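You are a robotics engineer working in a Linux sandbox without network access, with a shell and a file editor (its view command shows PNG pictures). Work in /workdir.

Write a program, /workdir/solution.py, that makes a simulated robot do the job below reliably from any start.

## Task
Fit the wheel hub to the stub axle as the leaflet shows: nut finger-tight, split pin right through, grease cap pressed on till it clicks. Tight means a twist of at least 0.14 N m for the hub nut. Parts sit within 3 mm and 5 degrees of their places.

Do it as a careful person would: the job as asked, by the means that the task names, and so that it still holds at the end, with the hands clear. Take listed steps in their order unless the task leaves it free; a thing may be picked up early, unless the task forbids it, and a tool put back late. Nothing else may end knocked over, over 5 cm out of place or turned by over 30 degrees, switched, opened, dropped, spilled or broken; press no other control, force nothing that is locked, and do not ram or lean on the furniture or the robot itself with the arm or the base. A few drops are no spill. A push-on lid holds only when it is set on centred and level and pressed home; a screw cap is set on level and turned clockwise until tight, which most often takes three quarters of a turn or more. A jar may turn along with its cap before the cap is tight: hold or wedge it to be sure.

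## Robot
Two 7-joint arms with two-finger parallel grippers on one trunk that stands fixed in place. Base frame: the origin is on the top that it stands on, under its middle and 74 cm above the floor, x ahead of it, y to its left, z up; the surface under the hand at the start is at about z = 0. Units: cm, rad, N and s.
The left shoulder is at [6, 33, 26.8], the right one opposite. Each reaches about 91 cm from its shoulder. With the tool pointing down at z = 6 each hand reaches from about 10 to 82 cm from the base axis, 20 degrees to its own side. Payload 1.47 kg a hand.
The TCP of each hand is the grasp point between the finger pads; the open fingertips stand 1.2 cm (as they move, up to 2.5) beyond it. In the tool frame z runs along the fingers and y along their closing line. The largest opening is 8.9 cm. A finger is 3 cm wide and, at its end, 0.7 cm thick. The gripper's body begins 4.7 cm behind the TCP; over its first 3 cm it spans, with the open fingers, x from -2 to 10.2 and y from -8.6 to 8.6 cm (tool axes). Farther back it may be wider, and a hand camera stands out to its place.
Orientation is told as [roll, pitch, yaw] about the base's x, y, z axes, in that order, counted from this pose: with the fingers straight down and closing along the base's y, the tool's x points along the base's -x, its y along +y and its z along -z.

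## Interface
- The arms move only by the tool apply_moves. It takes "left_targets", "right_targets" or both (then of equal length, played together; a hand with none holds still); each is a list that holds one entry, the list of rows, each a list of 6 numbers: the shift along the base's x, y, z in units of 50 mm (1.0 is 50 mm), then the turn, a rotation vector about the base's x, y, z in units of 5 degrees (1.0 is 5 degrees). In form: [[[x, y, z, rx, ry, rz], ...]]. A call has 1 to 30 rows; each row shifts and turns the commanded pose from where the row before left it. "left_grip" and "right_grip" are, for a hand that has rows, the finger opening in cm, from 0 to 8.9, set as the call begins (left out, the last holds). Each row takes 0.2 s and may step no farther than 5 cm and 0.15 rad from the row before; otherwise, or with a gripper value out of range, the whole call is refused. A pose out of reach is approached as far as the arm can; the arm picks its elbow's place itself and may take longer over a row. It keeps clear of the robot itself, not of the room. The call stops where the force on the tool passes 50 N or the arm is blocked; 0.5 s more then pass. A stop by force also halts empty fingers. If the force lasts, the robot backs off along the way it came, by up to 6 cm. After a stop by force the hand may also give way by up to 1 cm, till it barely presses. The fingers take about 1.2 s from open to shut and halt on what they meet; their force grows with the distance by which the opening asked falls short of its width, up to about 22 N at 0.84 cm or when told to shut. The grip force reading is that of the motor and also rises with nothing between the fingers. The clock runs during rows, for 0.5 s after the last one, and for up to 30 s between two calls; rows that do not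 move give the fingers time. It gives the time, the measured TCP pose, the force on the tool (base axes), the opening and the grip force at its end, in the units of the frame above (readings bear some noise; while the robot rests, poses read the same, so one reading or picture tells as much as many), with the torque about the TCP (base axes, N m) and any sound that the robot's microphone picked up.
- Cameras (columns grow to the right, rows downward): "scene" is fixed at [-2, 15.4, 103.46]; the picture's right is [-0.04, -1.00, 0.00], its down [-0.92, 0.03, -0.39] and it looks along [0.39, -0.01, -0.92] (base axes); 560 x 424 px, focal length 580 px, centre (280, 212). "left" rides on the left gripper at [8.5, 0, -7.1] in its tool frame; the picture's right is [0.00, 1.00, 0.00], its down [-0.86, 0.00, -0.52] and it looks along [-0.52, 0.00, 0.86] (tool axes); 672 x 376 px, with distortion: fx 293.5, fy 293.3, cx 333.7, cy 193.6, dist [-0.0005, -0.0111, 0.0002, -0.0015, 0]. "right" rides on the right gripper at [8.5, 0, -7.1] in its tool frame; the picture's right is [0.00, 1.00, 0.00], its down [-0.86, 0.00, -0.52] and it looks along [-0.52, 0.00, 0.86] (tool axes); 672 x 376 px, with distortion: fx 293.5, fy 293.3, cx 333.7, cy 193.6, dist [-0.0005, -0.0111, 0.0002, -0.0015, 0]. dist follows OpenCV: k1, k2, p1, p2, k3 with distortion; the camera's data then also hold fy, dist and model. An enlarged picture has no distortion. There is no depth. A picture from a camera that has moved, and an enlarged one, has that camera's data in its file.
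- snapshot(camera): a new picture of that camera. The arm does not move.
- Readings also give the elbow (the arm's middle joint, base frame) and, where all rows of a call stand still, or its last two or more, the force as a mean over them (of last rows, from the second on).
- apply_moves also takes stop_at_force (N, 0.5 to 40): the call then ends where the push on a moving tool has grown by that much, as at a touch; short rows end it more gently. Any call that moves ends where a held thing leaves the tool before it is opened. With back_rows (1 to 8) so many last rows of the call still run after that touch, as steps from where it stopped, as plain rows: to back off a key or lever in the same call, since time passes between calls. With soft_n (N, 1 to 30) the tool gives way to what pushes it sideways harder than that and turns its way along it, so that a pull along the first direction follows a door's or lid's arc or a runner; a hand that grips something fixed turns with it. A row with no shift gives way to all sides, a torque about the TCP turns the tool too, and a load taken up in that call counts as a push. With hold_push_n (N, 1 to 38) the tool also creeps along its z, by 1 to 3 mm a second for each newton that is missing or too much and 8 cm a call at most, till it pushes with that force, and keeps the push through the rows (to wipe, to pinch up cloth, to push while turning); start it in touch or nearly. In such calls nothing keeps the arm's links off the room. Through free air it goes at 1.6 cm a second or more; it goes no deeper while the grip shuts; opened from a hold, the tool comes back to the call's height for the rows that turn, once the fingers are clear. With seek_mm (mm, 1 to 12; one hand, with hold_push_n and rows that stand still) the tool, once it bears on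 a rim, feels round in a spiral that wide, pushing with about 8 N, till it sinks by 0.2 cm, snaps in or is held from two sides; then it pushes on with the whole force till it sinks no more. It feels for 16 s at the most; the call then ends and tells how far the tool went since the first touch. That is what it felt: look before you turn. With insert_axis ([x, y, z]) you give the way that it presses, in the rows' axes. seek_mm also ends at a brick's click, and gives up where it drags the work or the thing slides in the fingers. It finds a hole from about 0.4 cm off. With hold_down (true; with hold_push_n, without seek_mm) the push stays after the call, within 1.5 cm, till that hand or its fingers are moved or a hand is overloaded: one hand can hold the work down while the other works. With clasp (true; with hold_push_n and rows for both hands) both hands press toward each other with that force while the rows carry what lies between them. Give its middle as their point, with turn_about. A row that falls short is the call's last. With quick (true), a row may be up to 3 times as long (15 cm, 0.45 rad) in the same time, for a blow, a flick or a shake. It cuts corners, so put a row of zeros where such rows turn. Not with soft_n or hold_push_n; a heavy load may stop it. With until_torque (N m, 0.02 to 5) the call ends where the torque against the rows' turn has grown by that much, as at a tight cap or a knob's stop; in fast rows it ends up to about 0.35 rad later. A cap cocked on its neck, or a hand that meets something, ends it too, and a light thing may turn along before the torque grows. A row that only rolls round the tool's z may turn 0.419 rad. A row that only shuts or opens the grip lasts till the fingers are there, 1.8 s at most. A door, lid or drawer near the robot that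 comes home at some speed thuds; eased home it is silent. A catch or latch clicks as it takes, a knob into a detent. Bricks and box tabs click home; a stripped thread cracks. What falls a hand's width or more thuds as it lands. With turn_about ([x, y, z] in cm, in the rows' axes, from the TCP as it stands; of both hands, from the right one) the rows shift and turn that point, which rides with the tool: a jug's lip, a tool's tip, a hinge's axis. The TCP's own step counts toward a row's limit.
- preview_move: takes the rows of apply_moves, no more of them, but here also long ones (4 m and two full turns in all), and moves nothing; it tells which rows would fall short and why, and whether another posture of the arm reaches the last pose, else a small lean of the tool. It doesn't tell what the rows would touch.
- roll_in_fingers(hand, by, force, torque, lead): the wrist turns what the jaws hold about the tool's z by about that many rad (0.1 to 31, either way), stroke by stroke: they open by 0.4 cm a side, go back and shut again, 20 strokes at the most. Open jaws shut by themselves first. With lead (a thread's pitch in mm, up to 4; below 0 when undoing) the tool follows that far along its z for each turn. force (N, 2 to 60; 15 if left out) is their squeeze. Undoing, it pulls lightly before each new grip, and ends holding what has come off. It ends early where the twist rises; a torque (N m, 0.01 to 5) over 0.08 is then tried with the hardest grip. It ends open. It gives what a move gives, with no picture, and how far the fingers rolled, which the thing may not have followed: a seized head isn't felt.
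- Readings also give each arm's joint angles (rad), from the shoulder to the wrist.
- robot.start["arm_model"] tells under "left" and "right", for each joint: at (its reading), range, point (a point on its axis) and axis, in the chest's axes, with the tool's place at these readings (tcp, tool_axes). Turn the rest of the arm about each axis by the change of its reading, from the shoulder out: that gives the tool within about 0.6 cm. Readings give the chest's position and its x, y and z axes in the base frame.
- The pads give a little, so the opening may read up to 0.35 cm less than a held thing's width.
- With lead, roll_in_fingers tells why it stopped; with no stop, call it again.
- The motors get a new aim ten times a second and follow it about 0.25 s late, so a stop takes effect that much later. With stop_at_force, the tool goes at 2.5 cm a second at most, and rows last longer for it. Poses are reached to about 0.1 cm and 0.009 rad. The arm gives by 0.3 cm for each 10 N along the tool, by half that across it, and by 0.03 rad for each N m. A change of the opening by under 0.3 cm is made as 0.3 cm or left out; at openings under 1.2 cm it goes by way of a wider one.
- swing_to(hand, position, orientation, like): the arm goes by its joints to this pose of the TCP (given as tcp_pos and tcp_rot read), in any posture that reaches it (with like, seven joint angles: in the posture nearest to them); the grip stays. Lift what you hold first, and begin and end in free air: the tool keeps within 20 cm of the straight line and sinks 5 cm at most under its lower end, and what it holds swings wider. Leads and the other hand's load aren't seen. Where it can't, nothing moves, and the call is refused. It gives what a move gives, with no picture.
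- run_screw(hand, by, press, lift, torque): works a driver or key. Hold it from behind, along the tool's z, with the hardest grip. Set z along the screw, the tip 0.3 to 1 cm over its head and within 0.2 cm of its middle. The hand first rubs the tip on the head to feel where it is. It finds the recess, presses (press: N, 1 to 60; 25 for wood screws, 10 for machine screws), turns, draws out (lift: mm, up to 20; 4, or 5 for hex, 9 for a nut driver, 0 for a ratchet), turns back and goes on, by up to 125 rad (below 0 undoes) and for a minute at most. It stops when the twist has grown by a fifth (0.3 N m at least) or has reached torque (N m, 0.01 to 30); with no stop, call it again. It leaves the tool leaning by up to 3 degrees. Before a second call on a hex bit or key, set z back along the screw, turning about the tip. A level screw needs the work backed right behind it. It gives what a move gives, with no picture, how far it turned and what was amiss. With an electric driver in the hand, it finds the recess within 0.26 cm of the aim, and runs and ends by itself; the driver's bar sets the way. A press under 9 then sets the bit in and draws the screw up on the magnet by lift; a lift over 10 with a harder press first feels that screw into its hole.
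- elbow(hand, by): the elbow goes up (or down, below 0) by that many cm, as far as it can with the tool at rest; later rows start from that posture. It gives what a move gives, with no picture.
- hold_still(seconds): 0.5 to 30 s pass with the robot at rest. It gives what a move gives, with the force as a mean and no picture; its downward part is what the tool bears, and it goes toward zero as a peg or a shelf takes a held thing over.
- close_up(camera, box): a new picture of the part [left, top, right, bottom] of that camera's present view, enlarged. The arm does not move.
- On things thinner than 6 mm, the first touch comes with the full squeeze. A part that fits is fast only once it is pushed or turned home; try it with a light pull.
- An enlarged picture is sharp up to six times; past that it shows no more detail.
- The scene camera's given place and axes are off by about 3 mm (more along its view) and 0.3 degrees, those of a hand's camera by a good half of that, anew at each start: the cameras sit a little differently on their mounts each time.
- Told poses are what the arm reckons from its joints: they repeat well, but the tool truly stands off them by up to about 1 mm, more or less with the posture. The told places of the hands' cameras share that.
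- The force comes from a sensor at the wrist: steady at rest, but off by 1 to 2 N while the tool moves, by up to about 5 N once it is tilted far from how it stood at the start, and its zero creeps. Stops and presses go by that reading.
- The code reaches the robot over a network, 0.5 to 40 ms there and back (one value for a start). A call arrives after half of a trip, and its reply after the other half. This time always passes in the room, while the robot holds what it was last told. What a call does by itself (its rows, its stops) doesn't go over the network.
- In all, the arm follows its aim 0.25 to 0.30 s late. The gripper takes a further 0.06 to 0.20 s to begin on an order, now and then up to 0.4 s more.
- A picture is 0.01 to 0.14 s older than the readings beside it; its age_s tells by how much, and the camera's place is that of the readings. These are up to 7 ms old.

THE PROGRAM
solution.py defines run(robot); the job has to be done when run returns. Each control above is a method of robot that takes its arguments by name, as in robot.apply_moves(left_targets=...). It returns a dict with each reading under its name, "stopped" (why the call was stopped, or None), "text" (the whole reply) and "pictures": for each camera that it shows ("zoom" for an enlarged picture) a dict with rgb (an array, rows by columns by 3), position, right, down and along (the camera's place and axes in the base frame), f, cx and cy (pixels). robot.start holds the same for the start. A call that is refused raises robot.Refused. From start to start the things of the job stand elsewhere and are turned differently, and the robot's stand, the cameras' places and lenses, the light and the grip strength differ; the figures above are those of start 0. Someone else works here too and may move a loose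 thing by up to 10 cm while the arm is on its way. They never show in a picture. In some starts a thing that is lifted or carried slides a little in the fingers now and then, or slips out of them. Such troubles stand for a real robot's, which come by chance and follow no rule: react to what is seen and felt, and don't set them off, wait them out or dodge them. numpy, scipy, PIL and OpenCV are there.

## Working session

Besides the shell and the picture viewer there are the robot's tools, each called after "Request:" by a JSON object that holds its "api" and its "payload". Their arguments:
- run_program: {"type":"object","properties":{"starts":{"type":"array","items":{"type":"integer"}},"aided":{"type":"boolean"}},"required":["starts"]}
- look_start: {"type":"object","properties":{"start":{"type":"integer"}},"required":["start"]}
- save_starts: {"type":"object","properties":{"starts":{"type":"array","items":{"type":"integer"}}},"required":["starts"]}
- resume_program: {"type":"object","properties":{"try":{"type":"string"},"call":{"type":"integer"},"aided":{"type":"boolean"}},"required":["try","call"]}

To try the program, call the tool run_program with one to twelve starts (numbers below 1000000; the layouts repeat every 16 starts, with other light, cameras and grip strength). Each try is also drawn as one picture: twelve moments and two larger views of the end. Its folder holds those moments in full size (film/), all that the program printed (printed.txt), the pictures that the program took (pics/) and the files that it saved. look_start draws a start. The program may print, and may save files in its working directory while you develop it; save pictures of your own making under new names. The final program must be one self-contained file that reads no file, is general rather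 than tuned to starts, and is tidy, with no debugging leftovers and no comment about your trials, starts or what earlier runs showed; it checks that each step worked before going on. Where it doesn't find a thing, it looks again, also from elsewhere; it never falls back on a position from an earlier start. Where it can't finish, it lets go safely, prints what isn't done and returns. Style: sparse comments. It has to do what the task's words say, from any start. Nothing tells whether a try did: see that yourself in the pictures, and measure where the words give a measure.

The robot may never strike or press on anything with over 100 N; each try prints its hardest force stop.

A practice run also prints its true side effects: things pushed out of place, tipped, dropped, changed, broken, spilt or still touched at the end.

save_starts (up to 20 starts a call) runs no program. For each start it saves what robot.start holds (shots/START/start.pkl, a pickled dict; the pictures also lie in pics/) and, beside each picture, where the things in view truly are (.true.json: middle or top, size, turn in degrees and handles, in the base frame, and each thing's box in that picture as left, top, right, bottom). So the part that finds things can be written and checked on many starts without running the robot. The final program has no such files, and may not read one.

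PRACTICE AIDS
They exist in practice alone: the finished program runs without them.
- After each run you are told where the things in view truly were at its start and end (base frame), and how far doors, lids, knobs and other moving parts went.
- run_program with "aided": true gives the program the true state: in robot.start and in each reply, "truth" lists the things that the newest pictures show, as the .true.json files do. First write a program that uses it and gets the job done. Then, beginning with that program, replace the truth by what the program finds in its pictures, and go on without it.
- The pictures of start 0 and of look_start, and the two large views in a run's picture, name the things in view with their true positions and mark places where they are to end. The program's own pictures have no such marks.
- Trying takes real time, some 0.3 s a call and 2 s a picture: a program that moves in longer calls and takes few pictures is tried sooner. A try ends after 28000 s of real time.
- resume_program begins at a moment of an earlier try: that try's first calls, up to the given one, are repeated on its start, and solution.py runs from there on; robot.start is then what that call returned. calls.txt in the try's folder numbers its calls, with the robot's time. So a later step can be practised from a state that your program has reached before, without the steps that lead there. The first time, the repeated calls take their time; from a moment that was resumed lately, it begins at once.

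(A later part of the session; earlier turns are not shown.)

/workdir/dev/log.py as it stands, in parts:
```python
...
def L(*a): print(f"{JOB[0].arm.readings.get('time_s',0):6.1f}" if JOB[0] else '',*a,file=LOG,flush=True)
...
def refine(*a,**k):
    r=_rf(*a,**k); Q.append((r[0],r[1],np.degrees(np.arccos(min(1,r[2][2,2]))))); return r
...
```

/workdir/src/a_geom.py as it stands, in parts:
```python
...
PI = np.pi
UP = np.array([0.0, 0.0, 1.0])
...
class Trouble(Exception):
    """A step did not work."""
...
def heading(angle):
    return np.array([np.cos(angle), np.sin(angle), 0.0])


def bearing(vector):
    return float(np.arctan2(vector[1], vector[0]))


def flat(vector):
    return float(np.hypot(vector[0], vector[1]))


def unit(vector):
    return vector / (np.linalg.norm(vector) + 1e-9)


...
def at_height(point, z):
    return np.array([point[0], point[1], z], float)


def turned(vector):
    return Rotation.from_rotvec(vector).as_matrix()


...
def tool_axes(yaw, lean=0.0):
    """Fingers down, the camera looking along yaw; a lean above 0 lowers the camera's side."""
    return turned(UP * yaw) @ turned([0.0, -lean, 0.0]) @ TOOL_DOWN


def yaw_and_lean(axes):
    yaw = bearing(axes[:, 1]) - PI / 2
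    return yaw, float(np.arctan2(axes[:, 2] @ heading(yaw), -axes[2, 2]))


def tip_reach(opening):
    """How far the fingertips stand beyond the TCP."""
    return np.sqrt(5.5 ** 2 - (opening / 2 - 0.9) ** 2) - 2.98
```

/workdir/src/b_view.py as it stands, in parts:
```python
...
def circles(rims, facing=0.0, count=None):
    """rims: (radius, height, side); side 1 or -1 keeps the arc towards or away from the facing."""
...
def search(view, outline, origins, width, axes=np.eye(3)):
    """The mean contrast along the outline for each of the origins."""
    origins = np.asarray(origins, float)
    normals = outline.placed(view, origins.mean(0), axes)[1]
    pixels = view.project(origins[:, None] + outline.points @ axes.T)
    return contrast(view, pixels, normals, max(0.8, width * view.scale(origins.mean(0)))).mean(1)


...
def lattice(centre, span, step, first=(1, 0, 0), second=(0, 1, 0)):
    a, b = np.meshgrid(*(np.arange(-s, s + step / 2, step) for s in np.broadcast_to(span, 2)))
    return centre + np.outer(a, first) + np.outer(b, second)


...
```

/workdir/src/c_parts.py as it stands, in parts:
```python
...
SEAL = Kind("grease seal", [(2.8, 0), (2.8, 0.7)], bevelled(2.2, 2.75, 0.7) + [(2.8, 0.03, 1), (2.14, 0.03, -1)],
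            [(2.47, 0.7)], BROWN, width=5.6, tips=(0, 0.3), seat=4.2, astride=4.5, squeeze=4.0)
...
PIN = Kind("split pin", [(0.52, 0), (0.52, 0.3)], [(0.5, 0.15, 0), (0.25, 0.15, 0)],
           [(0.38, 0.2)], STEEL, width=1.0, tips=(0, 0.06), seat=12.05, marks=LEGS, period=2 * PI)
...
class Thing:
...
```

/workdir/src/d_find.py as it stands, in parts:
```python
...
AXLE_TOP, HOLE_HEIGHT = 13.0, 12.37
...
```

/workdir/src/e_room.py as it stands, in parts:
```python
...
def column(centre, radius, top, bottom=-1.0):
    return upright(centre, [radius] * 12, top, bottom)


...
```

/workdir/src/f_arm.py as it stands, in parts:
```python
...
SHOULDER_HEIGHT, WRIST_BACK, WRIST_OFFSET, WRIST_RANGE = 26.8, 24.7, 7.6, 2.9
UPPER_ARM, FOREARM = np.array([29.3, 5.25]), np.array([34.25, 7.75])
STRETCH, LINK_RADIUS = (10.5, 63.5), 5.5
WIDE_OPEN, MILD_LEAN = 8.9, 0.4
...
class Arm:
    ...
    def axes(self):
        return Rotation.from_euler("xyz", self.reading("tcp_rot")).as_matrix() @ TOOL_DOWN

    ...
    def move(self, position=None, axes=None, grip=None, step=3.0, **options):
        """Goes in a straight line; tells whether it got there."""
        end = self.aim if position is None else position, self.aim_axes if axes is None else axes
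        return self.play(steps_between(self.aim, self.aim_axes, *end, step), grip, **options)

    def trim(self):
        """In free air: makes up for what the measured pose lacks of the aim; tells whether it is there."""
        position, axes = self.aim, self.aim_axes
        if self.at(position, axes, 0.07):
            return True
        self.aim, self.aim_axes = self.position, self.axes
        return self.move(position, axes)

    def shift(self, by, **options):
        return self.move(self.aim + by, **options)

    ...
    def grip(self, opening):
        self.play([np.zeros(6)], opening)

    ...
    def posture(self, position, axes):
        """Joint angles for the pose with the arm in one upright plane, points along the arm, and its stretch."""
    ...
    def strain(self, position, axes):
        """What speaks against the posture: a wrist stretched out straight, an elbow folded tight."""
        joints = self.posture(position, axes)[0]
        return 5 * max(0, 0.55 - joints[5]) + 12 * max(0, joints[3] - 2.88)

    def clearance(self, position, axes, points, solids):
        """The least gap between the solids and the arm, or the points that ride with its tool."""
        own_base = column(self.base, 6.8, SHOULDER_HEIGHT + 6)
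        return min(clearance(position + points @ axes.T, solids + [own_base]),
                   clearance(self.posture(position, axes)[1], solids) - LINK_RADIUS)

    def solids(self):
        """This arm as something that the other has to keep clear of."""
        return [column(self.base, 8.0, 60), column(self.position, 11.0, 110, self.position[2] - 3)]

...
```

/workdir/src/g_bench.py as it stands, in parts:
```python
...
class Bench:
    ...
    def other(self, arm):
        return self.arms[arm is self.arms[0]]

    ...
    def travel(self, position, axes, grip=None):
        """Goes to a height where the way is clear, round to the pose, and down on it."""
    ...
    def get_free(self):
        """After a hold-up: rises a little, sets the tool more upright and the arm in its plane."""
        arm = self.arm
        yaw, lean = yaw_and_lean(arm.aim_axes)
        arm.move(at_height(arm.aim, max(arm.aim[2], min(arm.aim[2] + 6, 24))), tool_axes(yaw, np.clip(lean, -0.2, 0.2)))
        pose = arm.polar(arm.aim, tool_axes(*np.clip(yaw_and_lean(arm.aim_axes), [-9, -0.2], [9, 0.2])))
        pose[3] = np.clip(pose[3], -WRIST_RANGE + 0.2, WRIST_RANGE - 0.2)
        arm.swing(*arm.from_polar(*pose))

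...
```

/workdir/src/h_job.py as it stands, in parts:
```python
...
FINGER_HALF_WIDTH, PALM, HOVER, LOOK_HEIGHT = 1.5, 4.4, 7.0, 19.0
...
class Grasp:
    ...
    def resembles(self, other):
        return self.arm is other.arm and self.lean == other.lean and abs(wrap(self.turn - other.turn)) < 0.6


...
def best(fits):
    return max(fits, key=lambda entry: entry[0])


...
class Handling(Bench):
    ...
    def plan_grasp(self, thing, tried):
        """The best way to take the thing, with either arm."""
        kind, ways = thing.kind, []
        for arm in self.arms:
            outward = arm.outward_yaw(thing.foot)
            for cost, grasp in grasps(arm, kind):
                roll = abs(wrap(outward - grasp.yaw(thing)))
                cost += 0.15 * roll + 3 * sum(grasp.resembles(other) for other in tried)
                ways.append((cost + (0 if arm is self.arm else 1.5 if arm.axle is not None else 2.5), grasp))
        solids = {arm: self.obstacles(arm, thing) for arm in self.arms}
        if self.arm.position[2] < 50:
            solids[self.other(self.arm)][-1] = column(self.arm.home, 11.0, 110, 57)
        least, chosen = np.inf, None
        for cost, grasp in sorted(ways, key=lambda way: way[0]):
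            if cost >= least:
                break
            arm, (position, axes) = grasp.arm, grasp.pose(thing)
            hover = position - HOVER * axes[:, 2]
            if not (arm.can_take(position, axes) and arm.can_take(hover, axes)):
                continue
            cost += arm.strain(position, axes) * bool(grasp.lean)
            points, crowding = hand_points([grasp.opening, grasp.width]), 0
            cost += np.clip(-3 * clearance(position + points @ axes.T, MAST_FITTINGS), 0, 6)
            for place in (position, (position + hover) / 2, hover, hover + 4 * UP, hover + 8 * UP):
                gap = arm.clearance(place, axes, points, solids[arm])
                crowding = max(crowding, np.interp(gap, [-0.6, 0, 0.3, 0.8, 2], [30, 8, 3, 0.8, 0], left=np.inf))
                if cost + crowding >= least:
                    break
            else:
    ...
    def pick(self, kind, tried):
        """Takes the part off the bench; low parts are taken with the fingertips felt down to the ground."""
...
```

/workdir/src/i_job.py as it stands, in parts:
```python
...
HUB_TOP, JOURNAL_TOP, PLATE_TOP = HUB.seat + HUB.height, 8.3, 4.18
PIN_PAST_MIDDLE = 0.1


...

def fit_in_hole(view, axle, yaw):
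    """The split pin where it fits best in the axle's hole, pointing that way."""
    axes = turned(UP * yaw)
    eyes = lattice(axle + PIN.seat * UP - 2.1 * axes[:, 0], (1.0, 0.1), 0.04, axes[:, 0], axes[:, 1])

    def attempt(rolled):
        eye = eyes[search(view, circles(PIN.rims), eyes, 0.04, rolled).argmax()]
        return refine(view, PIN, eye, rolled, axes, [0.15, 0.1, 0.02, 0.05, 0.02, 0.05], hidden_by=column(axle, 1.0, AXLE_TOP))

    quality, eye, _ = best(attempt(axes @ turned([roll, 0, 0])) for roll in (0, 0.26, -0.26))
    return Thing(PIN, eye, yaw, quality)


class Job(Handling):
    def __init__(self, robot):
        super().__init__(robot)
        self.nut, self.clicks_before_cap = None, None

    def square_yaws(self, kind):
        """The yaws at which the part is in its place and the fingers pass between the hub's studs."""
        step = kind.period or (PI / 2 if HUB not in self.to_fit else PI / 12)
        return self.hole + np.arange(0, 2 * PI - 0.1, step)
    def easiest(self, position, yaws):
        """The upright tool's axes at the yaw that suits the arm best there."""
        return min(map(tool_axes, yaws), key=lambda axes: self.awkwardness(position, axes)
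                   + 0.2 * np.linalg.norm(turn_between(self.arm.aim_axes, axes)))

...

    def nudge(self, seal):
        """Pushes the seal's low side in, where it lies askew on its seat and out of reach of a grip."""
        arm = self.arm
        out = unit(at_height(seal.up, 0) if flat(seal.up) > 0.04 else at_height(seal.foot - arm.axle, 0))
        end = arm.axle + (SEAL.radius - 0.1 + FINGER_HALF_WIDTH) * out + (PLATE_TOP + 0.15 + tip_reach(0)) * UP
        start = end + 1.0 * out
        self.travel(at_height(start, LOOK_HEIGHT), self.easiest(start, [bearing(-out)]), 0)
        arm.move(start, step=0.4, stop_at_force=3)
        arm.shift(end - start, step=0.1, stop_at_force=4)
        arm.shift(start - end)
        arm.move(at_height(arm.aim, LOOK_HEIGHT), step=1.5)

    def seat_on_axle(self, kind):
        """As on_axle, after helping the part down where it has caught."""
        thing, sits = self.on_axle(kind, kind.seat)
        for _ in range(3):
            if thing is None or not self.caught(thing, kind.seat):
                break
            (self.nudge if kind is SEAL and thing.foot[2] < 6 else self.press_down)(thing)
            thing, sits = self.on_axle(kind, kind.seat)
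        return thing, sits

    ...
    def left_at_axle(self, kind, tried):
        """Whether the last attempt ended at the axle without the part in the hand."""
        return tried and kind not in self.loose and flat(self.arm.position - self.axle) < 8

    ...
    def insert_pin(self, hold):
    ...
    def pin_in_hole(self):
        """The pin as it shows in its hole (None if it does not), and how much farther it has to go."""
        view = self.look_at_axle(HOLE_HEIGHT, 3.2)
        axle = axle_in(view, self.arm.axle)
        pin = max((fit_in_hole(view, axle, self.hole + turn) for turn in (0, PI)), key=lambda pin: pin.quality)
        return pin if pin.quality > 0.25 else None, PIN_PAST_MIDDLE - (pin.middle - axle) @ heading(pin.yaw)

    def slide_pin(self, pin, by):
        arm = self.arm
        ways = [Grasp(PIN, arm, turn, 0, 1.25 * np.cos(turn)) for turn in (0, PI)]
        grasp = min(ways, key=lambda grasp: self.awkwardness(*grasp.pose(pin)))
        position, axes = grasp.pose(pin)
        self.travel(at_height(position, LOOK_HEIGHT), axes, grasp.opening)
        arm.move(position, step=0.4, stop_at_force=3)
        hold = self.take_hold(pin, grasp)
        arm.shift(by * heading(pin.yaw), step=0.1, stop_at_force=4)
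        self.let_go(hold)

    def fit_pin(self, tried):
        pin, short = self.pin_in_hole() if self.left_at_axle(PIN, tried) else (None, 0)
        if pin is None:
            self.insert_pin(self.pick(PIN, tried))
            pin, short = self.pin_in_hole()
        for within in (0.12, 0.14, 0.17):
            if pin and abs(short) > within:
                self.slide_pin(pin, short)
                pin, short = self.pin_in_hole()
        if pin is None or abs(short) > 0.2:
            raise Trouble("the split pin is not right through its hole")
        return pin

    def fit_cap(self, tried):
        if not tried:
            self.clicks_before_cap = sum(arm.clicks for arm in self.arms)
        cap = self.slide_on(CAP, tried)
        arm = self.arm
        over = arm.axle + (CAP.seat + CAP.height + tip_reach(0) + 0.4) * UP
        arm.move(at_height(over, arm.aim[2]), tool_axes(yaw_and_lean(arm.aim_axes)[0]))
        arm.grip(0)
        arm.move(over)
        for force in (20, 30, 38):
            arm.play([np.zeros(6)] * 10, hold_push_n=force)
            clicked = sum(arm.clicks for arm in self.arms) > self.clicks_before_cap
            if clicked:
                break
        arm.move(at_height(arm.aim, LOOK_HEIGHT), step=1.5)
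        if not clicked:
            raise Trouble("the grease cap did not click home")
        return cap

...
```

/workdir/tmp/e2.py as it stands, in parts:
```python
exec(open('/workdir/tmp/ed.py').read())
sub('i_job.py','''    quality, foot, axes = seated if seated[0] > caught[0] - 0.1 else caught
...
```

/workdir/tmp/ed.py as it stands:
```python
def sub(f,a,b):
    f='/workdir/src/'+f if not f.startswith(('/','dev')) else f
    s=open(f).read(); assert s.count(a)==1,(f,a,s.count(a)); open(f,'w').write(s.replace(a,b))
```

```bash
cd /workdir && cat src/d_find.py; cat dev/log.py; cat dev/lg dev/rs; cat tmp/plan.py; cat tmp/base.py tmp/ed.py tmp/st.py
```

```text
# ---------------------------------------------------------------- the axle and the leaflet

def rectangle(half_x, half_y, z, corner=0.0):
    x, y = half_x - corner, half_y - corner
    return [[(s * half_x, -y, z), (s * half_x, y, z)] for s in (1, -1)] + \
           [[(-x, s * half_y, z), (x, s * half_y, z)] for s in (1, -1)]


AXLE_TOP, HOLE_HEIGHT = 13.0, 12.37
AXLE_RIMS = [(0.7, AXLE_TOP, 0), (2.03, 5.0, 1)]
DARK_PLATE, BASE_PLATE = rectangle(4.5, 4.9, 4.18, 1.6), rectangle(5.93, 5.93, 0.7, 0.2)
LEAFLET_HALF_WIDTH, LEAFLET_HALF_DEPTH, LEAFLET_HEIGHT = 21.0, 9.65, 26.5


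def plate_candidates(views):
    """Places where something dark grey, of the size of the axle's plate, stands on the bench."""
    grid = lattice(np.array([45.0, 0, 0]), (45, 85), 1.0)
    plate, around = circles([(3, 4.2, 0), (4.2, 4.2, 0)], count=12), circles([(10, 0, 0), (13, 0, 0)], count=12)
    score = 0
    for view in views:
        grey = (np.linalg.norm(view.tint - [0, -0.08], axis=-1) < 0.16) & (view.light > 0.25) & (view.light < 1.1)
        score = score + (view.lookup(grey, grid[:, None] + plate.points).mean(1)
                         * np.minimum(view.lookup(view.bare, grid[:, None] + around.points).mean(1), 0.4))
    for _ in range(4):
        best = grid[score.argmax()]
        if score.max() > 0.08:
            yield best
        score[np.linalg.norm(grid - best, axis=1) < 7] = 0


def fit_axle(view, guess):
    """The axle's foot, the direction of its cross hole, and how well plate and shaft fit."""
    coarse = segments(DARK_PLATE + BASE_PLATE, 0.8)
    _, foot, yaw = best_pose([view], coarse, lattice(guess, 2.5, 0.25), np.arange(0, PI, 0.06), 0.2)
    fits = []
    for start in (yaw, yaw + PI / 2):
        facing = bearing(view.place - foot) - start
        outline = segments(DARK_PLATE, 0.15) + segments(BASE_PLATE, 0.4) + circles(AXLE_RIMS, facing)
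        values, _ = fit(view, outline, lambda v: (foot + [v[0], v[1], 0], turned(UP * (start + v[2]))), [1, 1, 0.2],
                        (0.3, 0.15, 0.07, 0.04))
        found, turn = foot + [values[0], values[1], 0], start + values[2]
        fits.append((search(view, outline, [found], 0.07, turned(UP * turn))[0], found, turn))
    quality, foot, yaw = max(fits, key=lambda entry: entry[0])
    return foot, yaw, quality


def axle_in(view, axle):
    """The axle's foot as this picture has it, which takes out the small error of the arm's present posture."""
    top = circles(AXLE_RIMS[:1])
    shift, _ = fit(view, top, lambda v: (axle + [v[0], v[1], 0], np.eye(3)), [0.1, 0.1], (0.07, 0.04, 0.02))
    found = axle + [shift[0], shift[1], 0]
    return found if sharpness(view, top, found, np.eye(3)) > 0.4 else axle


def on_leaflet(across, up):
    """Points on the leaflet's face in its own frame, whose x points out of its front."""
    across, up = np.broadcast_arrays(across, up)
    return np.stack([LEAFLET_HALF_DEPTH * (1 - up), LEAFLET_HALF_WIDTH * across, LEAFLET_HEIGHT * up], -1).reshape(-1, 3)


def fit_leaflet(views, axle):
    """The leaflet's middle, the way that it faces, and how well it fits."""
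    corners = on_leaflet(np.array([-1, 1, 1, -1]), np.array([0, 0, 1, 1]))
    border = segments(polygon(corners), 2.0)
    inside = on_leaflet(np.linspace(-0.92, 0.92, 7)[:, None], np.array([0.06, 0.3, 0.6, 0.93]))
    before = on_leaflet(np.linspace(-0.9, 0.9, 9), 0) + [1.5, 0, 0]
    paper = [np.linalg.norm(view.tint - [-0.03, 0.08], axis=-1) < 0.15 for view in views]
    best = (0, None, None)
    for facing in np.arange(0, 2 * PI, 0.07):
        axes = turned(UP * facing)
        middles = lattice(axle - 34 * axes[:, 0], (22, 30), 1.5, axes[:, 0], axes[:, 1])
        scores = sum(view.lookup(mask, middles[:, None] + inside @ axes.T).mean(1)
                     * view.lookup(view.bare, middles[:, None] + before @ axes.T).mean(1)
                     for view, mask in zip(views, paper))
        best = max(best, (scores.max(), middles[scores.argmax()], facing), key=lambda entry: entry[0])
    cover, middle, facing = best
    if middle is None:
        return None, None, 0
    for span, step in ((4, 0.6), (0.6, 0.2)):
        edges, middle, facing = best_pose(views, border, lattice(middle, span, step),
                                          facing + np.arange(-5, 6) * step / 25, step)
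    return middle, facing, edges * cover / len(views)


def adjust(views, axle, hole, covered_by):
    """From views of the axle: the error of the camera's mount, the axle's foot, and a correction to its turn.

    covered_by holds the rims of the uppermost part on the axle, if there is one."""
    rims = AXLE_RIMS[:1] + covered_by if covered_by else AXLE_RIMS
    feet = [place_rims(view, rims, axle, 0.6 if covered_by else 1.3) for view in views]
    values = np.r_[np.zeros(6), np.median(feet, 0)[:2], axle[2], 0]
    start, spread = values.copy(), np.array([0.2] * 3 + [0.004] * 3 + [2, 2, 0.002, 0.05])
    for reach in (0.06, 0.03):
        seen = []
        for view, foot in zip(views, feet):
            outline = (circles(AXLE_RIMS[:1]) if covered_by else
                       circles(AXLE_RIMS, bearing(view.place - foot) - hole) + segments(DARK_PLATE, 0.5))
            pixels, normals = outline.placed(view, foot, turned(UP * (hole + values[9])))
            found, weight = edges_near(view, pixels, normals, reach * view.scale(foot + 9 * UP))
            seen.append((view, outline.points, found, normals * weight[:, None] * 10 / view.scale(foot + 9 * UP)))

        def misses(v):
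            out = [(v - start) / spread]
            for view, points, found, normals in seen:
                view.correct(v[:6])
                out.append(((view.project(v[6:9] + points @ turned(UP * (hole + v[9])).T) - found) * normals).sum(1))
            return np.concatenate(out)

        values = least_squares(misses, values, loss="soft_l1", f_scale=0.5, x_scale=spread).x
        misses(values)
        feet = [values[6:9]] * len(views)
    return values[:6], values[6:9], values[9]


import pickle,functools,traceback
np.set_printoptions(precision=2,suppress=True,linewidth=200)
LOG=open('log.txt','w'); JOB=[None]; VIEWS=[]; TRUE={}
def L(*a): print(f"{JOB[0].arm.readings.get('time_s',0):6.1f}" if JOB[0] else '',*a,file=LOG,flush=True)
def short(x):
    if isinstance(x,Kind): return x.name
    if isinstance(x,Thing): return f'<{x.kind.name} {x.foot} {np.degrees(x.yaw):.1f} q{x.quality:.2f}'+(f' t{np.degrees(flat(x.up)):.0f}>' if flat(x.up)>0.01 else '>')
    if isinstance(x,Grasp): return f'<{x.arm.side}{" WALL"*x.by_wall} turn {np.degrees(x.turn):.0f} lean {x.lean} shift {x.shift}>'
    if isinstance(x,Hold): return f'<hold {x.offset} pitch {np.degrees(np.arctan2(x.axes[0,2],-x.axes[2,2])):.1f} yaw {np.degrees(np.arctan2(x.axes[1,0],-x.axes[0,0])):.1f}>'
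    if isinstance(x,(tuple,list)): return ' '.join(short(y) for y in x)
    if isinstance(x,float): return f'{x:.2f}'
    return str(x)
def state(a=None):
    a=a or JOB[0].arm; return f"p{a.position} F{a.reading('ft_force')} Mz{a.reading('moment')[2]} o{a.opening} g{a.reading('finger_force')}"
def true(kind):
    key={'grease seal':'seal','large bearing':'large','small bearing':'small','bearing spacer':'spacer'}.get(kind.name,kind.name)
    return ' '.join(f"TRUE {t['centre']} z{t['foot_top_z']} yaw {t['yaw']} tilt {t['tilt']}" for n,t in TRUE.items() if key in n)
def spy(owner,name,extra=None):
    f=getattr(owner,name) if owner else globals()[name]
    @functools.wraps(f)
    def g(*a,**k):
        try: r=f(*a,**k)
        except Trouble as e:
            if not getattr(e,'told',0): L('TROUBLE in',name,':',e,state()); print('TROUBLE',JOB[0].arm.readings.get('time_s'),e); e.told=1
            raise
        if extra is not False: L(name,'->',short(r),extra(*a) if extra else '')
        return r
    setattr(owner,name,g) if owner else globals().__setitem__(name,g)
_init=Job.__init__
class Tap:
    def __init__(s,r): s.r=r; s.start=r.start; s.Refused=r.Refused; s.n=0
    def __getattr__(s,n):
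        def call(**k):
            s.n+=1
            try: r=getattr(s.r,n)(**k)
            except s.Refused as e: L('   refused',n,str(e)[:200]); raise
            t=r.get('truth') or []
            for x in (t['things'] if isinstance(t,dict) else t): TRUE[x['name']]=x
            odd=[l[:150] for l in r['text'].split('\n') if any(w in l for w in('heard','out of reach','stopped','left the','slip'))]
            side='left' if 'left_targets' in k or k.get('hand')=='left' else 'right'
            if odd: L(f'   #{s.n}',n,r.get(side+'_tcp_pos'),'F',r.get(side+'_ft_force'),[o.replace('the force on the tool changed by as much as was asked','touch').split('; the comm')[0] for o in odd])
            return r
        return call
def init(s,robot): _init(s,Tap(robot)); JOB[0]=s
Job.__init__=init
_cu=Arm.close_up
def cu(s,*a):
    v=_cu(s,*a); VIEWS.append((s.robot.n,s.bench,s.position,s.axes,s.opening,{k:x for k,x in v.__dict__.items() if k not in('tint','bare','smoothed','rgb','blue','light')})); pickle.dump(VIEWS,open('views.pkl','wb')); return v
Arm.close_up=cu
Q=[]
_rf=refine
def refine(*a,**k):
    r=_rf(*a,**k); Q.append((r[0],r[1],np.degrees(np.arccos(min(1,r[2][2,2]))))); return r
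def qs():
    if not Q: return ''
    f=lambda q:f'{q[0]:.2f}{q[1]}t{q[2]:.0f}'
    s='A'+f(Q[0])+(' B'+f(max(Q[1:],key=lambda q:q[0])) if Q[1:] else ''); Q.clear(); return s
N=lambda: f'#{JOB[0].arm.robot.n}'
spy(Bench,'calibrate',lambda s:f'{s.arm.side} {s.arm.axle} {np.degrees(s.hole):.1f} {s.arm.mount_error*[1,1,1,100,100,100]}')
spy(Bench,'look_round',lambda s:f'{N()} missing {[k.name for k in s.to_fit if k not in s.loose]}')
spy(Bench,'note',lambda s,t:N()+short(t))
for n in('travel','find','touch'): spy(Bench,n,False)
spy(Bench,'get_free',lambda s:state()+str(s.arm.reading('joint angles'))); spy(Job,'retake',lambda *a:state())
spy(Job,'plan_grasp'); spy(Job,'approach',lambda s,k,t:N()+' '+true(k)); spy(Job,'pick',lambda *a:state())
spy(None,'measure_hold',lambda a,v,h:f'{N()} {qs()} o{a.opening} g{a.reading("finger_force")} was {h.offset} '+true(h.kind))
spy(None,'axle_in',lambda v,a:f'from {a}')
spy(Job,'lower',lambda s,h,y:f'foot {h.foot(s.arm)-s.arm.axle} '+state())
spy(Job,'on_axle',lambda s,k,z:f'{N()} {qs()} '+true(k)); spy(Job,'nip_up',lambda *a:state()); spy(Job,'put_back',lambda s:N())
for n in('slide_on','tighten','fit_nut','fit_cap','bring','check_hold'): spy(Job,n,False)
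spy(Job,'pin_in_hole',lambda s:N()+qs()+true(PIN)); spy(Job,'fit_pin',False); spy(Job,'insert_pin',lambda *a:state())
for n in('press_down','nudge','slide_pin'): spy(Job,n,lambda *a:N())
spy(Job,'fit',lambda s,k:f'======== {k.name} {N()}')

def enc(x):
    if isinstance(x,Kind): return ('@kind',x.name)
    if isinstance(x,Thing): return ('@thing',enc(x.kind),x.foot.tolist(),float(x.yaw),float(x.quality))
    if isinstance(x,Solid): return ('@solid',x.normals.tolist(),x.offsets.tolist())
    if isinstance(x,np.ndarray): return ('@arr',x.tolist(),x.shape)
    if isinstance(x,dict): return ('@dict',[(enc(k),enc(v)) for k,v in x.items()])
    if isinstance(x,(list,tuple)): return ('@list',[enc(y) for y in x])
    return x.item() if isinstance(x,np.generic) else x
def dec(x):
    if not isinstance(x,tuple): return x
    t=x[0]
    if t=='@kind': return next(k for k in ORDER if k.name==x[1])
    if t=='@thing': return Thing(dec(x[1]),np.array(x[2]),x[3],x[4])
    if t=='@solid': return Solid(np.array(x[1]),np.array(x[2]))
    if t=='@arr': return np.array(x[1]).reshape(x[2])
    if t=='@dict': return {dec(k):dec(v) for k,v in x[1]}
    return [dec(y) for y in x[1]]
def dump(job,name):
    d={k:v for k,v in job.__dict__.items() if k not in('arms','arm')}; d['i']=job.arms.index(job.arm); d['n']=job.arm.robot.n; d['A']=[]
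    for a in job.arms:
        e={k:v for k,v in a.__dict__.items() if k not in('robot','readings','lens')}; e['lens']={k:v for k,v in a.lens.items() if k!='rgb'}
        e['readings']={k:v for k,v in a.readings.items() if k not in('pictures','truth')}; d['A'].append(e)
    open(f'state_{name}.txt','w').write(repr(enc(d)))
def restore(robot,text):
    d=dec(eval(text)); job=Job.__new__(Job); tap=Tap(robot); tap.n=d.pop('n'); job.arms=[]
    for e in d.pop('A'):
        a=Arm.__new__(Arm); a.__dict__.update(e); a.robot=tap; a.lens['rgb']=np.zeros((376,672,3),np.uint8); job.arms.append(a)
    job.arm=job.arms[d.pop('i')]; job.__dict__.update(d); JOB[0]=job; return job
_fit=Job.fit
def fit_(s,k):
    dump(s,k.name.split()[-2]+k.name.split()[-1]); L('state',k.name,N()); return _fit(s,k)
Job.fit=fit_
#!/bin/bash
# lg run t0 t1
awk -v a=$2 -v b=$3 '$1+0>=a && $1+0<=b' /workdir/runs/$1*/log.txt | sed -e 's/  */ /g; s/\[ /[/g; s/ \]/]/g; s/apply_moves //; s/ -> None//; s/hand out of reach, approached as far as the arm can/OOR/; s/stopped in row/st/; s/ (\(left\|right\) hand)//; s/, /,/g' | cut -c1-${4:-250}
#!/bin/bash
# rs RUN statename driver.py : builds a resume program; prints the call to resume at
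cd /workdir; f=$(ls runs/$1*/state_*$2*.txt | head -1)
python3 - "$f" <<'P'
import sys,re
t=open(sys.argv[1]).read(); open('/workdir/tmp/state.py','w').write('\nSTATE='+repr(t)+'\n'); print(sys.argv[1],'call',re.search(r"\('n', (\d+)\)",t).group(1))
P
./mk.sh dev/log.py tmp/state.py ${3:-dev/go_on.py}
exec(open('/workdir/tmp/sim.py').read())
class R: start=pickle.load(open('/workdir/shots/0/start.pkl','rb'))
AX={0:(33.93,12.71,45),1:(33.34,-19.05,135),2:(34.98,-27.02,90),3:(25,23,90),5:(33.98,19.79,45),9:(35,-27,90),10:(29.71,-15.56,135),12:(35,-27,90)}
for k in(4,6,7,8,11): AX[k]=(36.75,-15.55,135)
for s in (29,30,31):
    S=pickle.load(open(f'/workdir/runs/024_start{s}/survey.pkl','rb')); AX[s-16]=(*S['axle'][:2],np.degrees(S['hole']))
def job_of(L):
    T=ALL[L]; j=Job(R); j.axle=np.array([*AX[L][:2],0.]); j.hole=np.radians(AX[L][2])
    m=at_height(T['leaflet']['centre'],0); f=np.radians(T['leaflet']['yaw']-90); out=heading(j.hole+PI/2)
    j.room+=[leaflet_solid(m,f),Solid(out[None],np.array([m@out-12]))]
    j.stack=[upright(j.axle,[6.0]*4,1.2,yaw=j.hole),upright(j.axle,[4.6,5.0]*2,4.3,yaw=j.hole),column(j.axle,1.4,9.0),column(j.axle,0.9,AXLE_TOP)]
    r=T.get('ribbed parts rest') or dict(centre=(np.array(T['split pin']['centre'])+T['thrust washer']['centre'])/2,yaw=T['split pin']['yaw']); j.rest=[upright(at_height(r['centre'],0),[4.8,2.2]*2,RIB_TOP,yaw=np.radians(r['yaw']))]
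    for k in ORDER:
        t=T.get(NAMES[k]) or dict(centre=2*np.array(r['centre'])-T['thrust washer']['centre'],yaw=r['yaw'],foot_top_z=[1.3]); y=np.radians(t['yaw'])+PI*(k is PIN); j.loose[k]=Thing(k,at_height(t['centre'],t['foot_top_z'][0])-(k is PIN)*EYE_TO_MIDDLE*heading(y),y)
    for a in j.arms: a.readings=dict(a.readings); a.readings[a.side+'_tcp_pos']=a.home
    j.arm=min(j.arms,key=lambda a:flat(j.axle+10*out-a.base)); j.arm.axle=j.axle; j.arm.readings[j.arm.side+'_tcp_pos']=j.axle+19*UP
    return j
if __name__=='__main__':
  for L in range(16):
    j=job_of(L); o=f'L{L} {j.arm.side[0]} {np.round(AX[L])}'
    for k in ORDER:
        th=j.loose[k]; t0=time.time()
        try:
            g=j.plan_grasp(th,[]); p,ax=g.pose(th); gap=g.arm.clearance(p,ax,hand_points([g.opening,g.width]),j.obstacles(g.arm,th)[:-1]); q=g.arm.posture(p,ax)[0]
            if k in(LARGE,PIN) or g.lean or g.arm is not j.arm or gap<0.5 or time.time()-t0>1.5: o+=f' | {SHORT[k]} {g.arm.side[0]}{"W" if g.by_wall else ""} l{g.lean} gap{gap:.1f} q6 {q[5]:.1f}'+(f' {time.time()-t0:.0f}s' if time.time()-t0>1.5 else '')
            if g.by_wall:
                h=Hold(g,ax.T@(th.foot-p),ax.T@turned(UP*g.yaw(th))); keep=j.arm; j.arm=g.arm
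                o+=f' awk{min(j.awkwardness(*h.tool_pose(j.axle+13.8*UP,y)) for y in np.arange(0,6.2,PI/12)):.1f}'; j.arm=keep
        except Trouble as e: o+=f' | {SHORT[k]} NONE'
        del j.loose[k]; j.stack.append(solid_of(Thing(k,j.axle+k.seat*UP)))
    print(o)
import sys,pickle,glob,json,time
for f in ['a_geom','b_view','c_parts','d_find']: exec(open('/workdir/src/'+f+'.py').read())
np.set_printoptions(precision=3,suppress=True,linewidth=160)
def pose(r,h='right'): return np.array(r[h+'_tcp_pos']),Rotation.from_euler('xyz',r[h+'_tcp_rot']).as_matrix()@TOOL_DOWN
def load(f,off=np.zeros(6)):
    pic,r=pickle.load(open(f,'rb')); return View(pic,None,off),r
def view_of(d,bench=None):
    v=View.__new__(View); v.__dict__.update(d); v.smoothed={}
    v.bench=bench_tint(v.rgb) if bench is None else bench
    v.sort_colours(v.bench)
    return v
def views_of(f): return [view_of(d) for d in pickle.load(open(f,'rb'))]
def truth(s):
    T={}
    for f in glob.glob(f'/workdir/shots/{s}/pics/*.true.json'):
        for t in json.load(open(f))['things']: T[t['name']]=t
    return T
def park(s): return views_of(f'/workdir/runs/02{0 if s<12 else 1}_start{s}/park.pkl')
def draw(im,v,o,origin,axes=np.eye(3),col=(255,0,0)):
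    for p in v.project(origin+o.points@axes.T):
        if abs(p).max()<2000: cv2.circle(im,(int(round(p[0])),int(round(p[1]))),0,col,-1)
    return im
def save(name,ims,n=2,sc=1):
    ims=[cv2.resize(i if i.ndim==3 else np.dstack([i]*3),None,fx=sc,fy=sc,interpolation=cv2.INTER_AREA if sc<1 else cv2.INTER_CUBIC) for i in ims]
    w=max(i.shape[1] for i in ims); h=max(i.shape[0] for i in ims)
    W=np.zeros((h*((len(ims)+n-1)//n),w*n,3),np.uint8)
    for k,i in enumerate(ims): W[k//n*h:k//n*h+i.shape[0],k%n*w:k%n*w+i.shape[1]]=i
    cv2.imwrite('/workdir/tmp/'+name+'.png',W[...,::-1])
ALL=pickle.load(open('/workdir/tmp/truth.pkl','rb'))
def surveys():
    for f in sorted(glob.glob('/workdir/runs/02[34]_*/survey.pkl')):
        S=pickle.load(open(f,'rb')); s=int(f.split('start')[1].split('/')[0])
        S['views']=[(n,view_of(d,S['bench'])) for n,d in S['views']]; yield s,S
NAMES={SEAL:'brown grease seal',LARGE:'large taper bearing',SPACER:'black bearing spacer',HUB:'wheel hub',SMALL:'small taper bearing',WASHER:'thrust washer',NUT:'hub nut',LOCK:'slotted nut lock',PIN:'split pin',RING:'orange centring ring',CAP:'grease cap'}
KIND={v:k for k,v in NAMES.items()}; SHORT={k:n for k,n in zip(ORDER,'seal large spacer hub small washer nut lock pin ring cap'.split())}

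from PIL import Image
for f in ['e_room']: exec(open('/workdir/src/'+f+'.py').read())
def run_views(run):
    """views of a logged run: list of (call no, view, tcp, axes, opening)"""
    d=glob.glob(f'/workdir/runs/{run}*')[0]
    V=pickle.load(open(d+'/views.pkl','rb')); fs=sorted(glob.glob(d+'/pics/*_zoom.png'),key=lambda f:int(f.split('/')[-1].split('_')[0]))
    out={}
    for (n,bench,p,ax,o,dd),f in zip(V,fs):
        out[n]=(f,bench,p,ax,o,dd)
    return out
def get(V,n):
    f,bench,p,ax,o,dd=V[n]; dd=dict(dd); dd['rgb']=np.array(Image.open(f).convert('RGB')); return view_of(dd,bench)
def sub(f,a,b):
    f='/workdir/src/'+f if not f.startswith(('/','dev')) else f
    s=open(f).read(); assert s.count(a)==1,(f,a,s.count(a)); open(f,'w').write(s.replace(a,b))
exec(open('/workdir/tmp/sim.py').read())
_src=open('/workdir/dev/log.py').read()
exec(_src[_src.index('def dec('):_src.index('def dump(')])
def state_of(run,name):
    f=glob.glob(f'/workdir/runs/{run}*/state_*{name}*.txt')[0]
    d=dec(eval(open(f).read())); job=Job.__new__(Job); d.pop('n'); job.arms=[]
    for e in d.pop('A'):
        a=Arm.__new__(Arm); a.__dict__.update(e); a.lens['rgb']=np.zeros((376,672,3),np.uint8); job.arms.append(a)
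    job.arm=job.arms[d.pop('i')]; job.__dict__.update(d); return job
```

```bash
cd /workdir && rm -rf src_bak4 && cp -r src src_bak4 && cat > tmp/e1.py <<'E'
exec(open('/workdir/tmp/ed.py').read())
sub('f_arm.py','''        return 5 * max(0, 0.55 - joints[5]) + 12 * max(0, joints[3] - 2.88)
''','''        leans = flat(axes[:, 2]) > 0.05
        return 5 * max(0, 0.55 - joints[5]) * leans + 3 * max(0, joints[3] - 2.88) + 25 * max(0, joints[3] - ELBOW_FOLDED)
''')
sub('f_arm.py','''        own_base = column(self.base, 6.8, SHOULDER_HEIGHT + 6)
        return min(clearance(position + points @ axes.T, solids + [own_base]),
                   clearance(self.posture(position, axes)[1], solids) - LINK_RADIUS)
''','''        joints, links, _ = self.posture(position, axes)
        own_base = column(self.base, 6.8, SHOULDER_HEIGHT + 6)
        gap = min(clearance(position + points @ axes.T, solids + [own_base]), clearance(links, solids) - LINK_RADIUS)
        if joints[3] > ELBOW_FOLDED:
            swung_out = np.array([self.base + turned(UP * turn) @ (links[1] - self.base) for turn in (-0.8, -0.4, 0.4, 0.8)])
            gap = min(gap, clearance(swung_out, solids) - LINK_RADIUS - 3)
        return gap
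''')
sub('f_arm.py','STRETCH, LINK_RADIUS = (10.5, 63.5), 5.5','STRETCH, LINK_RADIUS, ELBOW_FOLDED = (10.5, 63.5), 5.5, 3.12')
sub('f_arm.py','column(self.base, 8.0, 60)','column(self.base, 12.5, 60)')
sub('h_job.py','''                cost += 0.15 * roll + 3 * sum(grasp.resembles(other) for other in tried)
                ways.append((cost + (0 if arm is self.arm else 1.5 if arm.axle is not None else 2.5), grasp))''','''                cost += 0.15 * roll + sum(3 * grasp.resembles(other) + 0.7 * (other.arm is arm) for other in tried)
                ways.append((cost + (0 if arm is self.arm else 4 if arm.axle is not None else 5), grasp))''')
sub('h_job.py','cost += arm.strain(position, axes) * bool(grasp.lean)','cost += arm.strain(position, axes)')
E
python3 tmp/e1.py; grep -n "links = \|corners = " src/f_arm.py; cat tmp/sim.py; cat mk.sh
```

```text
135:        corners = np.array([SHOULDER_HEIGHT * UP, (SHOULDER_HEIGHT + a * np.cos(rake)) * UP + a * np.sin(rake) * ahead, wrist, hand])
136:        links = self.base + np.linspace(corners[:-1], corners[1:], 8).reshape(-1, 3)
exec(open('/workdir/tmp/base.py').read())
for f in ['f_arm','g_bench','h_job','i_job']: exec(open('/workdir/src/'+f+'.py').read())
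class FakeArm:
    def __init__(s,V,n,axle=None):
        s.v=get(V,n); _,_,s.position,s.axes,s.opening,_=V[n]; s.axle=axle
    def close_up(s,*a): return s.v
Q=[]
_r=refine
def refine(*a,**k):
    r=_r(*a,**k); Q.append((round(r[0],2),np.round(r[1],2).tolist(),round(float(np.degrees(np.arccos(min(1,r[2][2,2])))),1))); return r
def hold_of(kind,off,yaw=0): return Hold(Grasp(kind,None,0),np.array(off,float),TOOL_DOWN.T@turned(UP*np.radians(yaw)))
#!/bin/bash
cd /workdir; cat src/*.py "$@" > solution.py; python3 -c "import ast;ast.parse(open('solution.py').read())"
```

```bash
cd /workdir && time python3 tmp/plan.py
```

```text
L0 l [34. 13. 45.] | large lW l-0.65 gap2.5 q6 0.7 awk0.5 | pin l l0 gap3.2 q6 0.7 | ring l l0.3 gap3.7 q6 0.7
L1 r [ 33. -19. 135.] | seal r l0.2 gap4.3 q6 0.7 | large rW l-0.65 gap5.0 q6 1.4 awk0.5 | spacer r l0 gap0.8 q6 0.4 4s | small r l0.3 gap2.0 q6 0.8 | pin r l0 gap5.3 q6 0.8 | cap r l-0.12 gap0.8 q6 0.6 4s
L2 r [ 35. -27.  90.] | large rW l-0.65 gap2.8 q6 1.0 awk0.6 | nut r l0.4 gap1.1 q6 0.8 3s | pin r l0 gap10.3 q6 0.5
L3 l [25 23 90] | seal l l0.3 gap0.4 q6 0.9 5s | large lW l-0.65 gap2.1 q6 0.7 awk0.6 | nut l l0.3 gap2.0 q6 0.7 | lock l l0.1 gap1.0 q6 0.6 2s | pin l l0 gap4.6 q6 0.5
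L4 r [ 37. -16. 135.] | seal r l0.1 gap2.5 q6 0.5 2s | large rW l-0.65 gap2.0 q6 0.7 awk0.5 | pin r l0 gap6.2 q6 0.8
L5 l [34. 20. 45.] | large lW l-0.65 gap6.3 q6 0.6 awk0.5 | spacer l l0.1 gap5.0 q6 0.5 2s | nut l l0.1 gap0.6 q6 0.5 5s | lock l l0.2 gap2.4 q6 0.7 2s | pin l l0 gap1.7 q6 0.4
L6 r [ 37. -16. 135.] | large rW l-0.65 gap1.4 q6 0.7 awk0.5 | nut r l0.1 gap0.8 q6 0.3 2s | pin r l0 gap7.2 q6 1.0
L7 r [ 37. -16. 135.] | large rW l-0.65 gap1.1 q6 1.0 awk0.5 | spacer r l0.3 gap4.9 q6 0.8 | lock r l0.1 gap1.0 q6 0.6 2s | pin r l0.15 gap0.7 q6 0.5
L8 r [ 37. -16. 135.] | large rW l-0.65 gap2.0 q6 0.9 awk0.5 | spacer r l0.3 gap2.2 q6 0.8 | small r l0 gap0.9 q6 0.6 3s | pin r l0 gap4.4 q6 0.5
L9 r [ 35 -27  90] | large rW l-0.65 gap2.0 q6 1.0 awk0.6 | nut r l0.3 gap3.4 q6 0.8 | pin r l0 gap7.4 q6 0.4
L10 r [ 30. -16. 135.] | large rW l-0.65 gap2.2 q6 1.0 awk0.5 | nut r l0.2 gap0.8 q6 0.5 5s | lock r l0.2 gap5.5 q6 0.7 2s | pin r l0 gap5.9 q6 0.6
L11 r [ 37. -16. 135.] | large rW l-0.65 gap4.6 q6 0.6 awk0.5 | spacer r l0.3 gap2.0 q6 0.8 | small r l0.2 gap1.2 q6 0.7 3s | pin r l0 gap11.7 q6 0.7
L12 r [ 35 -27  90] | large rW l-0.65 gap3.0 q6 0.6 awk0.6 | spacer r l0.1 gap3.8 q6 0.6 2s | small r l0.4 gap3.4 q6 0.9 | nut r l0.2 gap1.2 q6 0.6 | pin r l0 gap10.5 q6 0.5 | ring r l0.2 gap0.8 q6 0.7 2s
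L13 r [ 30.  -8. 135.] | seal r l0.1 gap2.5 q6 0.5 2s | large rW l-0.65 gap3.2 q6 1.0 awk0.5 | small r l0.3 gap2.3 q6 0.8 5s | lock r l0 gap0.7 q6 0.4 3s | pin r l0 gap9.1 q6 0.5
L14 l [34. 20. 45.] | seal l l0.2 gap2.1 q6 0.7 | large lW l-0.65 gap3.4 q6 0.6 awk0.5 | nut l l0.1 gap2.7 q6 0.5 | lock l l0 gap0.0 q6 0.4 8s | pin l l0 gap5.8 q6 0.4 | ring l l0.1 gap1.3 q6 0.7 2s
L15 r [ 33. -12. 135.] | large rW l-0.65 gap1.0 q6 0.7 awk0.5 | spacer l l0.1 gap3.1 q6 0.5 8s | pin r l0 gap5.0 q6 0.7
real	1m51.436s
user	1m48.548s
sys	0m0.295s
```

```bash
cd /workdir && cat > tmp/e2.py <<'E'
exec(open('/workdir/tmp/ed.py').read())
s=open('/workdir/src/i_job.py').read()
a=s.index('def fit_in_hole'); b=s.index('class Job')
s=s[:a]+'''def fit_in_hole(view, axle, yaw):
    """The split pin where it fits best in the axle's hole, pointing about that way."""
    eyes = lattice(axle + PIN.seat * UP - 2.1 * heading(yaw), (1.0, 0.3), 0.04, heading(yaw), heading(yaw + PI / 2))
    fits = []
    for roll in (0, 0.26, -0.26):
        rolled = turned([roll, 0, 0])
        eye = eyes[search(view, circles(PIN.rims), eyes, 0.04, turned(UP * yaw) @ rolled).argmax()]
        for axes in (turned(UP * yaw), turned(UP * bearing(axle - eye))):
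            fits.append(refine(view, PIN, eye, axes @ rolled, axes, [0.15, 0.1, 0.02, 0.05, 0.02, 0.05],
                               hidden_by=column(axle, 1.0, AXLE_TOP)))
    quality, eye, axes = best(fits)
    return Thing(PIN, eye, bearing(axes[:, 0]), quality)


'''+s[b:]
a=s.index('    def nudge'); b=s.index('    def seat_on_axle')
s=s[:a]+'''    def push(self, point, way, run_up):
        """Pushes sideways with the edge of the shut fingertips, until that has come to the point."""
        arm = self.arm
        end = point - FINGER_HALF_WIDTH * way + tip_reach(0) * UP
        start = end - run_up * way
        self.travel(at_height(start, LOOK_HEIGHT), self.easiest(start, bearing(way) + np.array([0, PI])), 0)
        if arm.move(start, step=0.4, stop_at_force=3) and arm.trim():
            arm.move(end, step=0.1, stop_at_force=4)
            arm.move(start, step=0.5)
        arm.move(at_height(arm.aim, LOOK_HEIGHT), step=1.5)

    def nudge(self, seal):
        """Pushes the seal's low side in, where it lies askew on its seat and out of reach of a grip."""
        out = unit(at_height(seal.up if flat(seal.up) > 0.04 else seal.foot - self.arm.axle, 0))
        self.push(self.arm.axle + (SEAL.radius - 0.1) * out + (PLATE_TOP + 0.15) * UP, -out, 1.0)

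'''+s[b:]
a=s.index('    def slide_pin'); b=s.index('    def fit_cap')
s=s[:a]+'''    def fit_pin(self, tried):
        pin, short = self.pin_in_hole() if self.left_at_axle(PIN, tried) else (None, 0)
        if pin is None:
            self.insert_pin(self.pick(PIN, tried))
            pin, short = self.pin_in_hole()
        for within in (0.11, 0.14, 0.17):
            if pin and abs(short) > within:
                way = np.sign(short) * heading(pin.yaw)
                self.push(pin.middle + (abs(short) - pin.radius) * way - 0.3 * UP, way, abs(short) + 0.6)
                pin, short = self.pin_in_hole()
        if pin is None or abs(short) > 0.2:
            raise Trouble("the split pin is not right through its hole")
        return pin

'''+s[b:]
s=s.replace('PIN_PAST_MIDDLE = 0.1\n','PIN_PAST_MIDDLE = 0.12\n')
open('/workdir/src/i_job.py','w').write(s)
sub('g_bench.py','''        """After a hold-up: rises a little, sets the tool more upright and the arm in its plane."""
        arm = self.arm
        yaw, lean = yaw_and_lean(arm.aim_axes)
        arm.move(at_height(arm.aim, max(arm.aim[2], min(arm.aim[2] + 6, 24))), tool_axes(yaw, np.clip(lean, -0.2, 0.2)))
''','''        """After a hold-up: rises, draws away from the other arm, sets the tool more upright and the arm in its plane."""
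        arm = self.arm
        yaw, lean = yaw_and_lean(arm.aim_axes)
        arm.move(at_height(arm.aim, max(arm.aim[2], min(arm.aim[2] + 6, 24))), tool_axes(yaw, np.clip(lean, -0.2, 0.2)))
        away = at_height(arm.aim - self.other(arm).base, 0)
        if flat(away) < 25:
            arm.shift(10 * unit(away) + max(0, 22 - arm.aim[2]) * UP, stop_at_force=10)
''')
sub('/workdir/dev/log.py',"for n in('press_down','nudge','slide_pin')","for n in('press_down','nudge','push')")
E
python3 tmp/e2.py; ./mk.sh dev/log.py; grep -n "pin_in_hole\|insert_pin" runs/043*/log.txt | cut -c1-260; cat dev/go_on.py
```

```text
runs/043_start48/log.txt:116: 464.0 insert_pin -> None p[31.95 10.74 19.09] F[ 0.1 -0.3 -0.3] Mz0.01 o1.92 g0.0
runs/043_start48/log.txt:118: 468.7 pin_in_hole -> <split pin [32.93 11.66 12.04] 44.9 q0.67> 0.05 #323A0.67[32.93 11.66 12.04]t1 B0.65[32.88 11.72 12.04]t14TRUE [34.0, 12.7, 12.2] z[12.0, 12.5] yaw -135.0 tilt 15
runs/043_start52/log.txt:118: 491.7 insert_pin -> None p[ 38.73 -17.57  19.02] F[ 0.   0.  -0.4] Mz0.01 o1.93 g0.0
runs/043_start52/log.txt:120: 494.1 pin_in_hole -> <split pin [ 37.92 -16.61  12.03] 135.1 q0.63> 0.13 #330A0.47[ 37.95 -16.61  12.03]t0 B0.63[ 37.92 -16.61  12.03]t15TRUE [36.8, -15.5, 12.2] z[12.0, 12.5] yaw -45.0 tilt 15
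runs/043_start52/log.txt:124: 506.2 pin_in_hole -> None 0.13 #339A0.04[ 37.81 -16.47  12.03]t0 B0.09[ 35.67 -14.36  12.03]t15TRUE [36.8, -15.6, 12.2] z[12.0, 12.5] yaw -37.0 tilt 15
runs/043_start53/log.txt:109: 462.2 insert_pin -> None p[31.92 17.87 19.  ] F[-0.1  0.3 -0.4] Mz-0.01 o1.92 g0.0
runs/043_start53/log.txt:111: 466.9 pin_in_hole -> <split pin [32.81 18.75 12.04] 45.0 q0.54> 0.10 #314A0.49[32.79 18.78 12.04]t0 B0.54[32.81 18.75 12.04]t15TRUE [34.0, 19.9, 12.2] z[12.0, 12.5] yaw -135.0 tilt 15
runs/043_start54/log.txt:117: 483.7 insert_pin -> None p[ 38.65 -17.47  19.02] F[0.1 0.  0. ] Mz-0.02 o1.91 g0.1
runs/043_start54/log.txt:119: 486.6 pin_in_hole -> <split pin [ 37.69 -16.56  12.1 ] 135.0 q0.61> -0.09 #330A0.47[ 37.74 -16.6   12.11]t0 B0.61[ 37.69 -16.56  12.1 ]t14TRUE [36.6, -15.5, 12.2] z[12.0, 12.5] yaw -46.0 tilt 15
runs/043_start55/log.txt:188: 621.7 insert_pin -> None p[ 38.71 -17.51  18.98] F[-0.8 -0.2 -0.3] Mz-0.02 o1.92 g0.0
runs/043_start55/log.txt:190: 626.1 pin_in_hole -> <split pin [ 37.88 -16.52  12.05] 135.0 q0.61> 0.05 #434A0.31[ 37.77 -16.39  12.05]t2 B0.61[ 37.88 -16.52  12.05]t17TRUE [36.7, -15.5, 12.2] z[12.0, 12.5] yaw -45.0 tilt 15
runs/043_start56/log.txt:122: 525.5 insert_pin -> None p[ 38.78 -17.55  18.95] F[ 0.   0.  -0.1] Mz-0.02 o1.91 g0.0
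runs/043_start56/log.txt:124: 530.2 pin_in_hole -> <split pin [ 37.85 -16.58  12.07] 134.9 q0.56> 0.04 #355A0.46[ 37.88 -16.61  12.07]t1 B0.56[ 37.85 -16.58  12.07]t16TRUE [36.7, -15.5, 12.2] z[12.0, 12.5] yaw -44.0 tilt 15
runs/043_start57/log.txt:110: 452.4 insert_pin -> None p[ 34.94 -29.76  18.98] F[ 0.3  0.1 -0.6] Mz0.01 o1.92 g0.1
runs/043_start57/log.txt:112: 455.5 pin_in_hole -> <split pin [ 34.99 -28.44  11.99] 89.8 q0.62> -0.04 #311A0.50[ 34.87 -28.46  11.99]t1 B0.62[ 34.99 -28.44  11.99]t15TRUE [35.0, -26.8, 12.2] z[12.0, 12.5] yaw -90.0 tilt 15
runs/043_start59/log.txt:182: 698.3 insert_pin -> None p[ 38.81 -17.65  18.99] F[-0.6 -0.3  0.1] Mz0.01 o1.92 g0.1
runs/043_start59/log.txt:184: 700.7 pin_in_hole -> <split pin [ 37.97 -16.69  12.04] 135.2 q0.61> 0.20 #462A0.45[ 37.95 -16.72  12.04]t0 B0.61[ 37.97 -16.69  12.04]t15TRUE [36.8, -15.6, 12.2] z[12.0, 12.5] yaw -45.0 tilt 15
runs/043_start59/log.txt:188: 712.8 pin_in_hole -> None 0.50 #471A0.18[ 38.05 -17.03  12.04]t0 B0.16[ 37.85 -16.71  12.04]t16TRUE [36.9, -15.7, 12.3] z[11.8, 12.7] yaw -53.0 tilt 13


def run(robot):
    job = restore(robot, STATE)
    try:
        for kind in list(job.to_fit): job.fit(kind)
    except Trouble as trouble: print('Stopped', trouble)
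    job.park()
```

```bash
cd /workdir && cat > dev/hack_pin.py <<'E'

_ins=Job.insert_pin
def ins(s,h):
    global PIN_PAST_MIDDLE
    keep=PIN_PAST_MIDDLE; PIN_PAST_MIDDLE=[-0.5,-0.15,0.36,0.0][s.arm.robot.n%4]; L('HACK past',PIN_PAST_MIDDLE)
    try: return _ins(s,h)
    finally: PIN_PAST_MIDDLE=keep
Job.insert_pin=ins
E
./mk.sh dev/log.py dev/hack_pin.py
```

```text
(no output)
```

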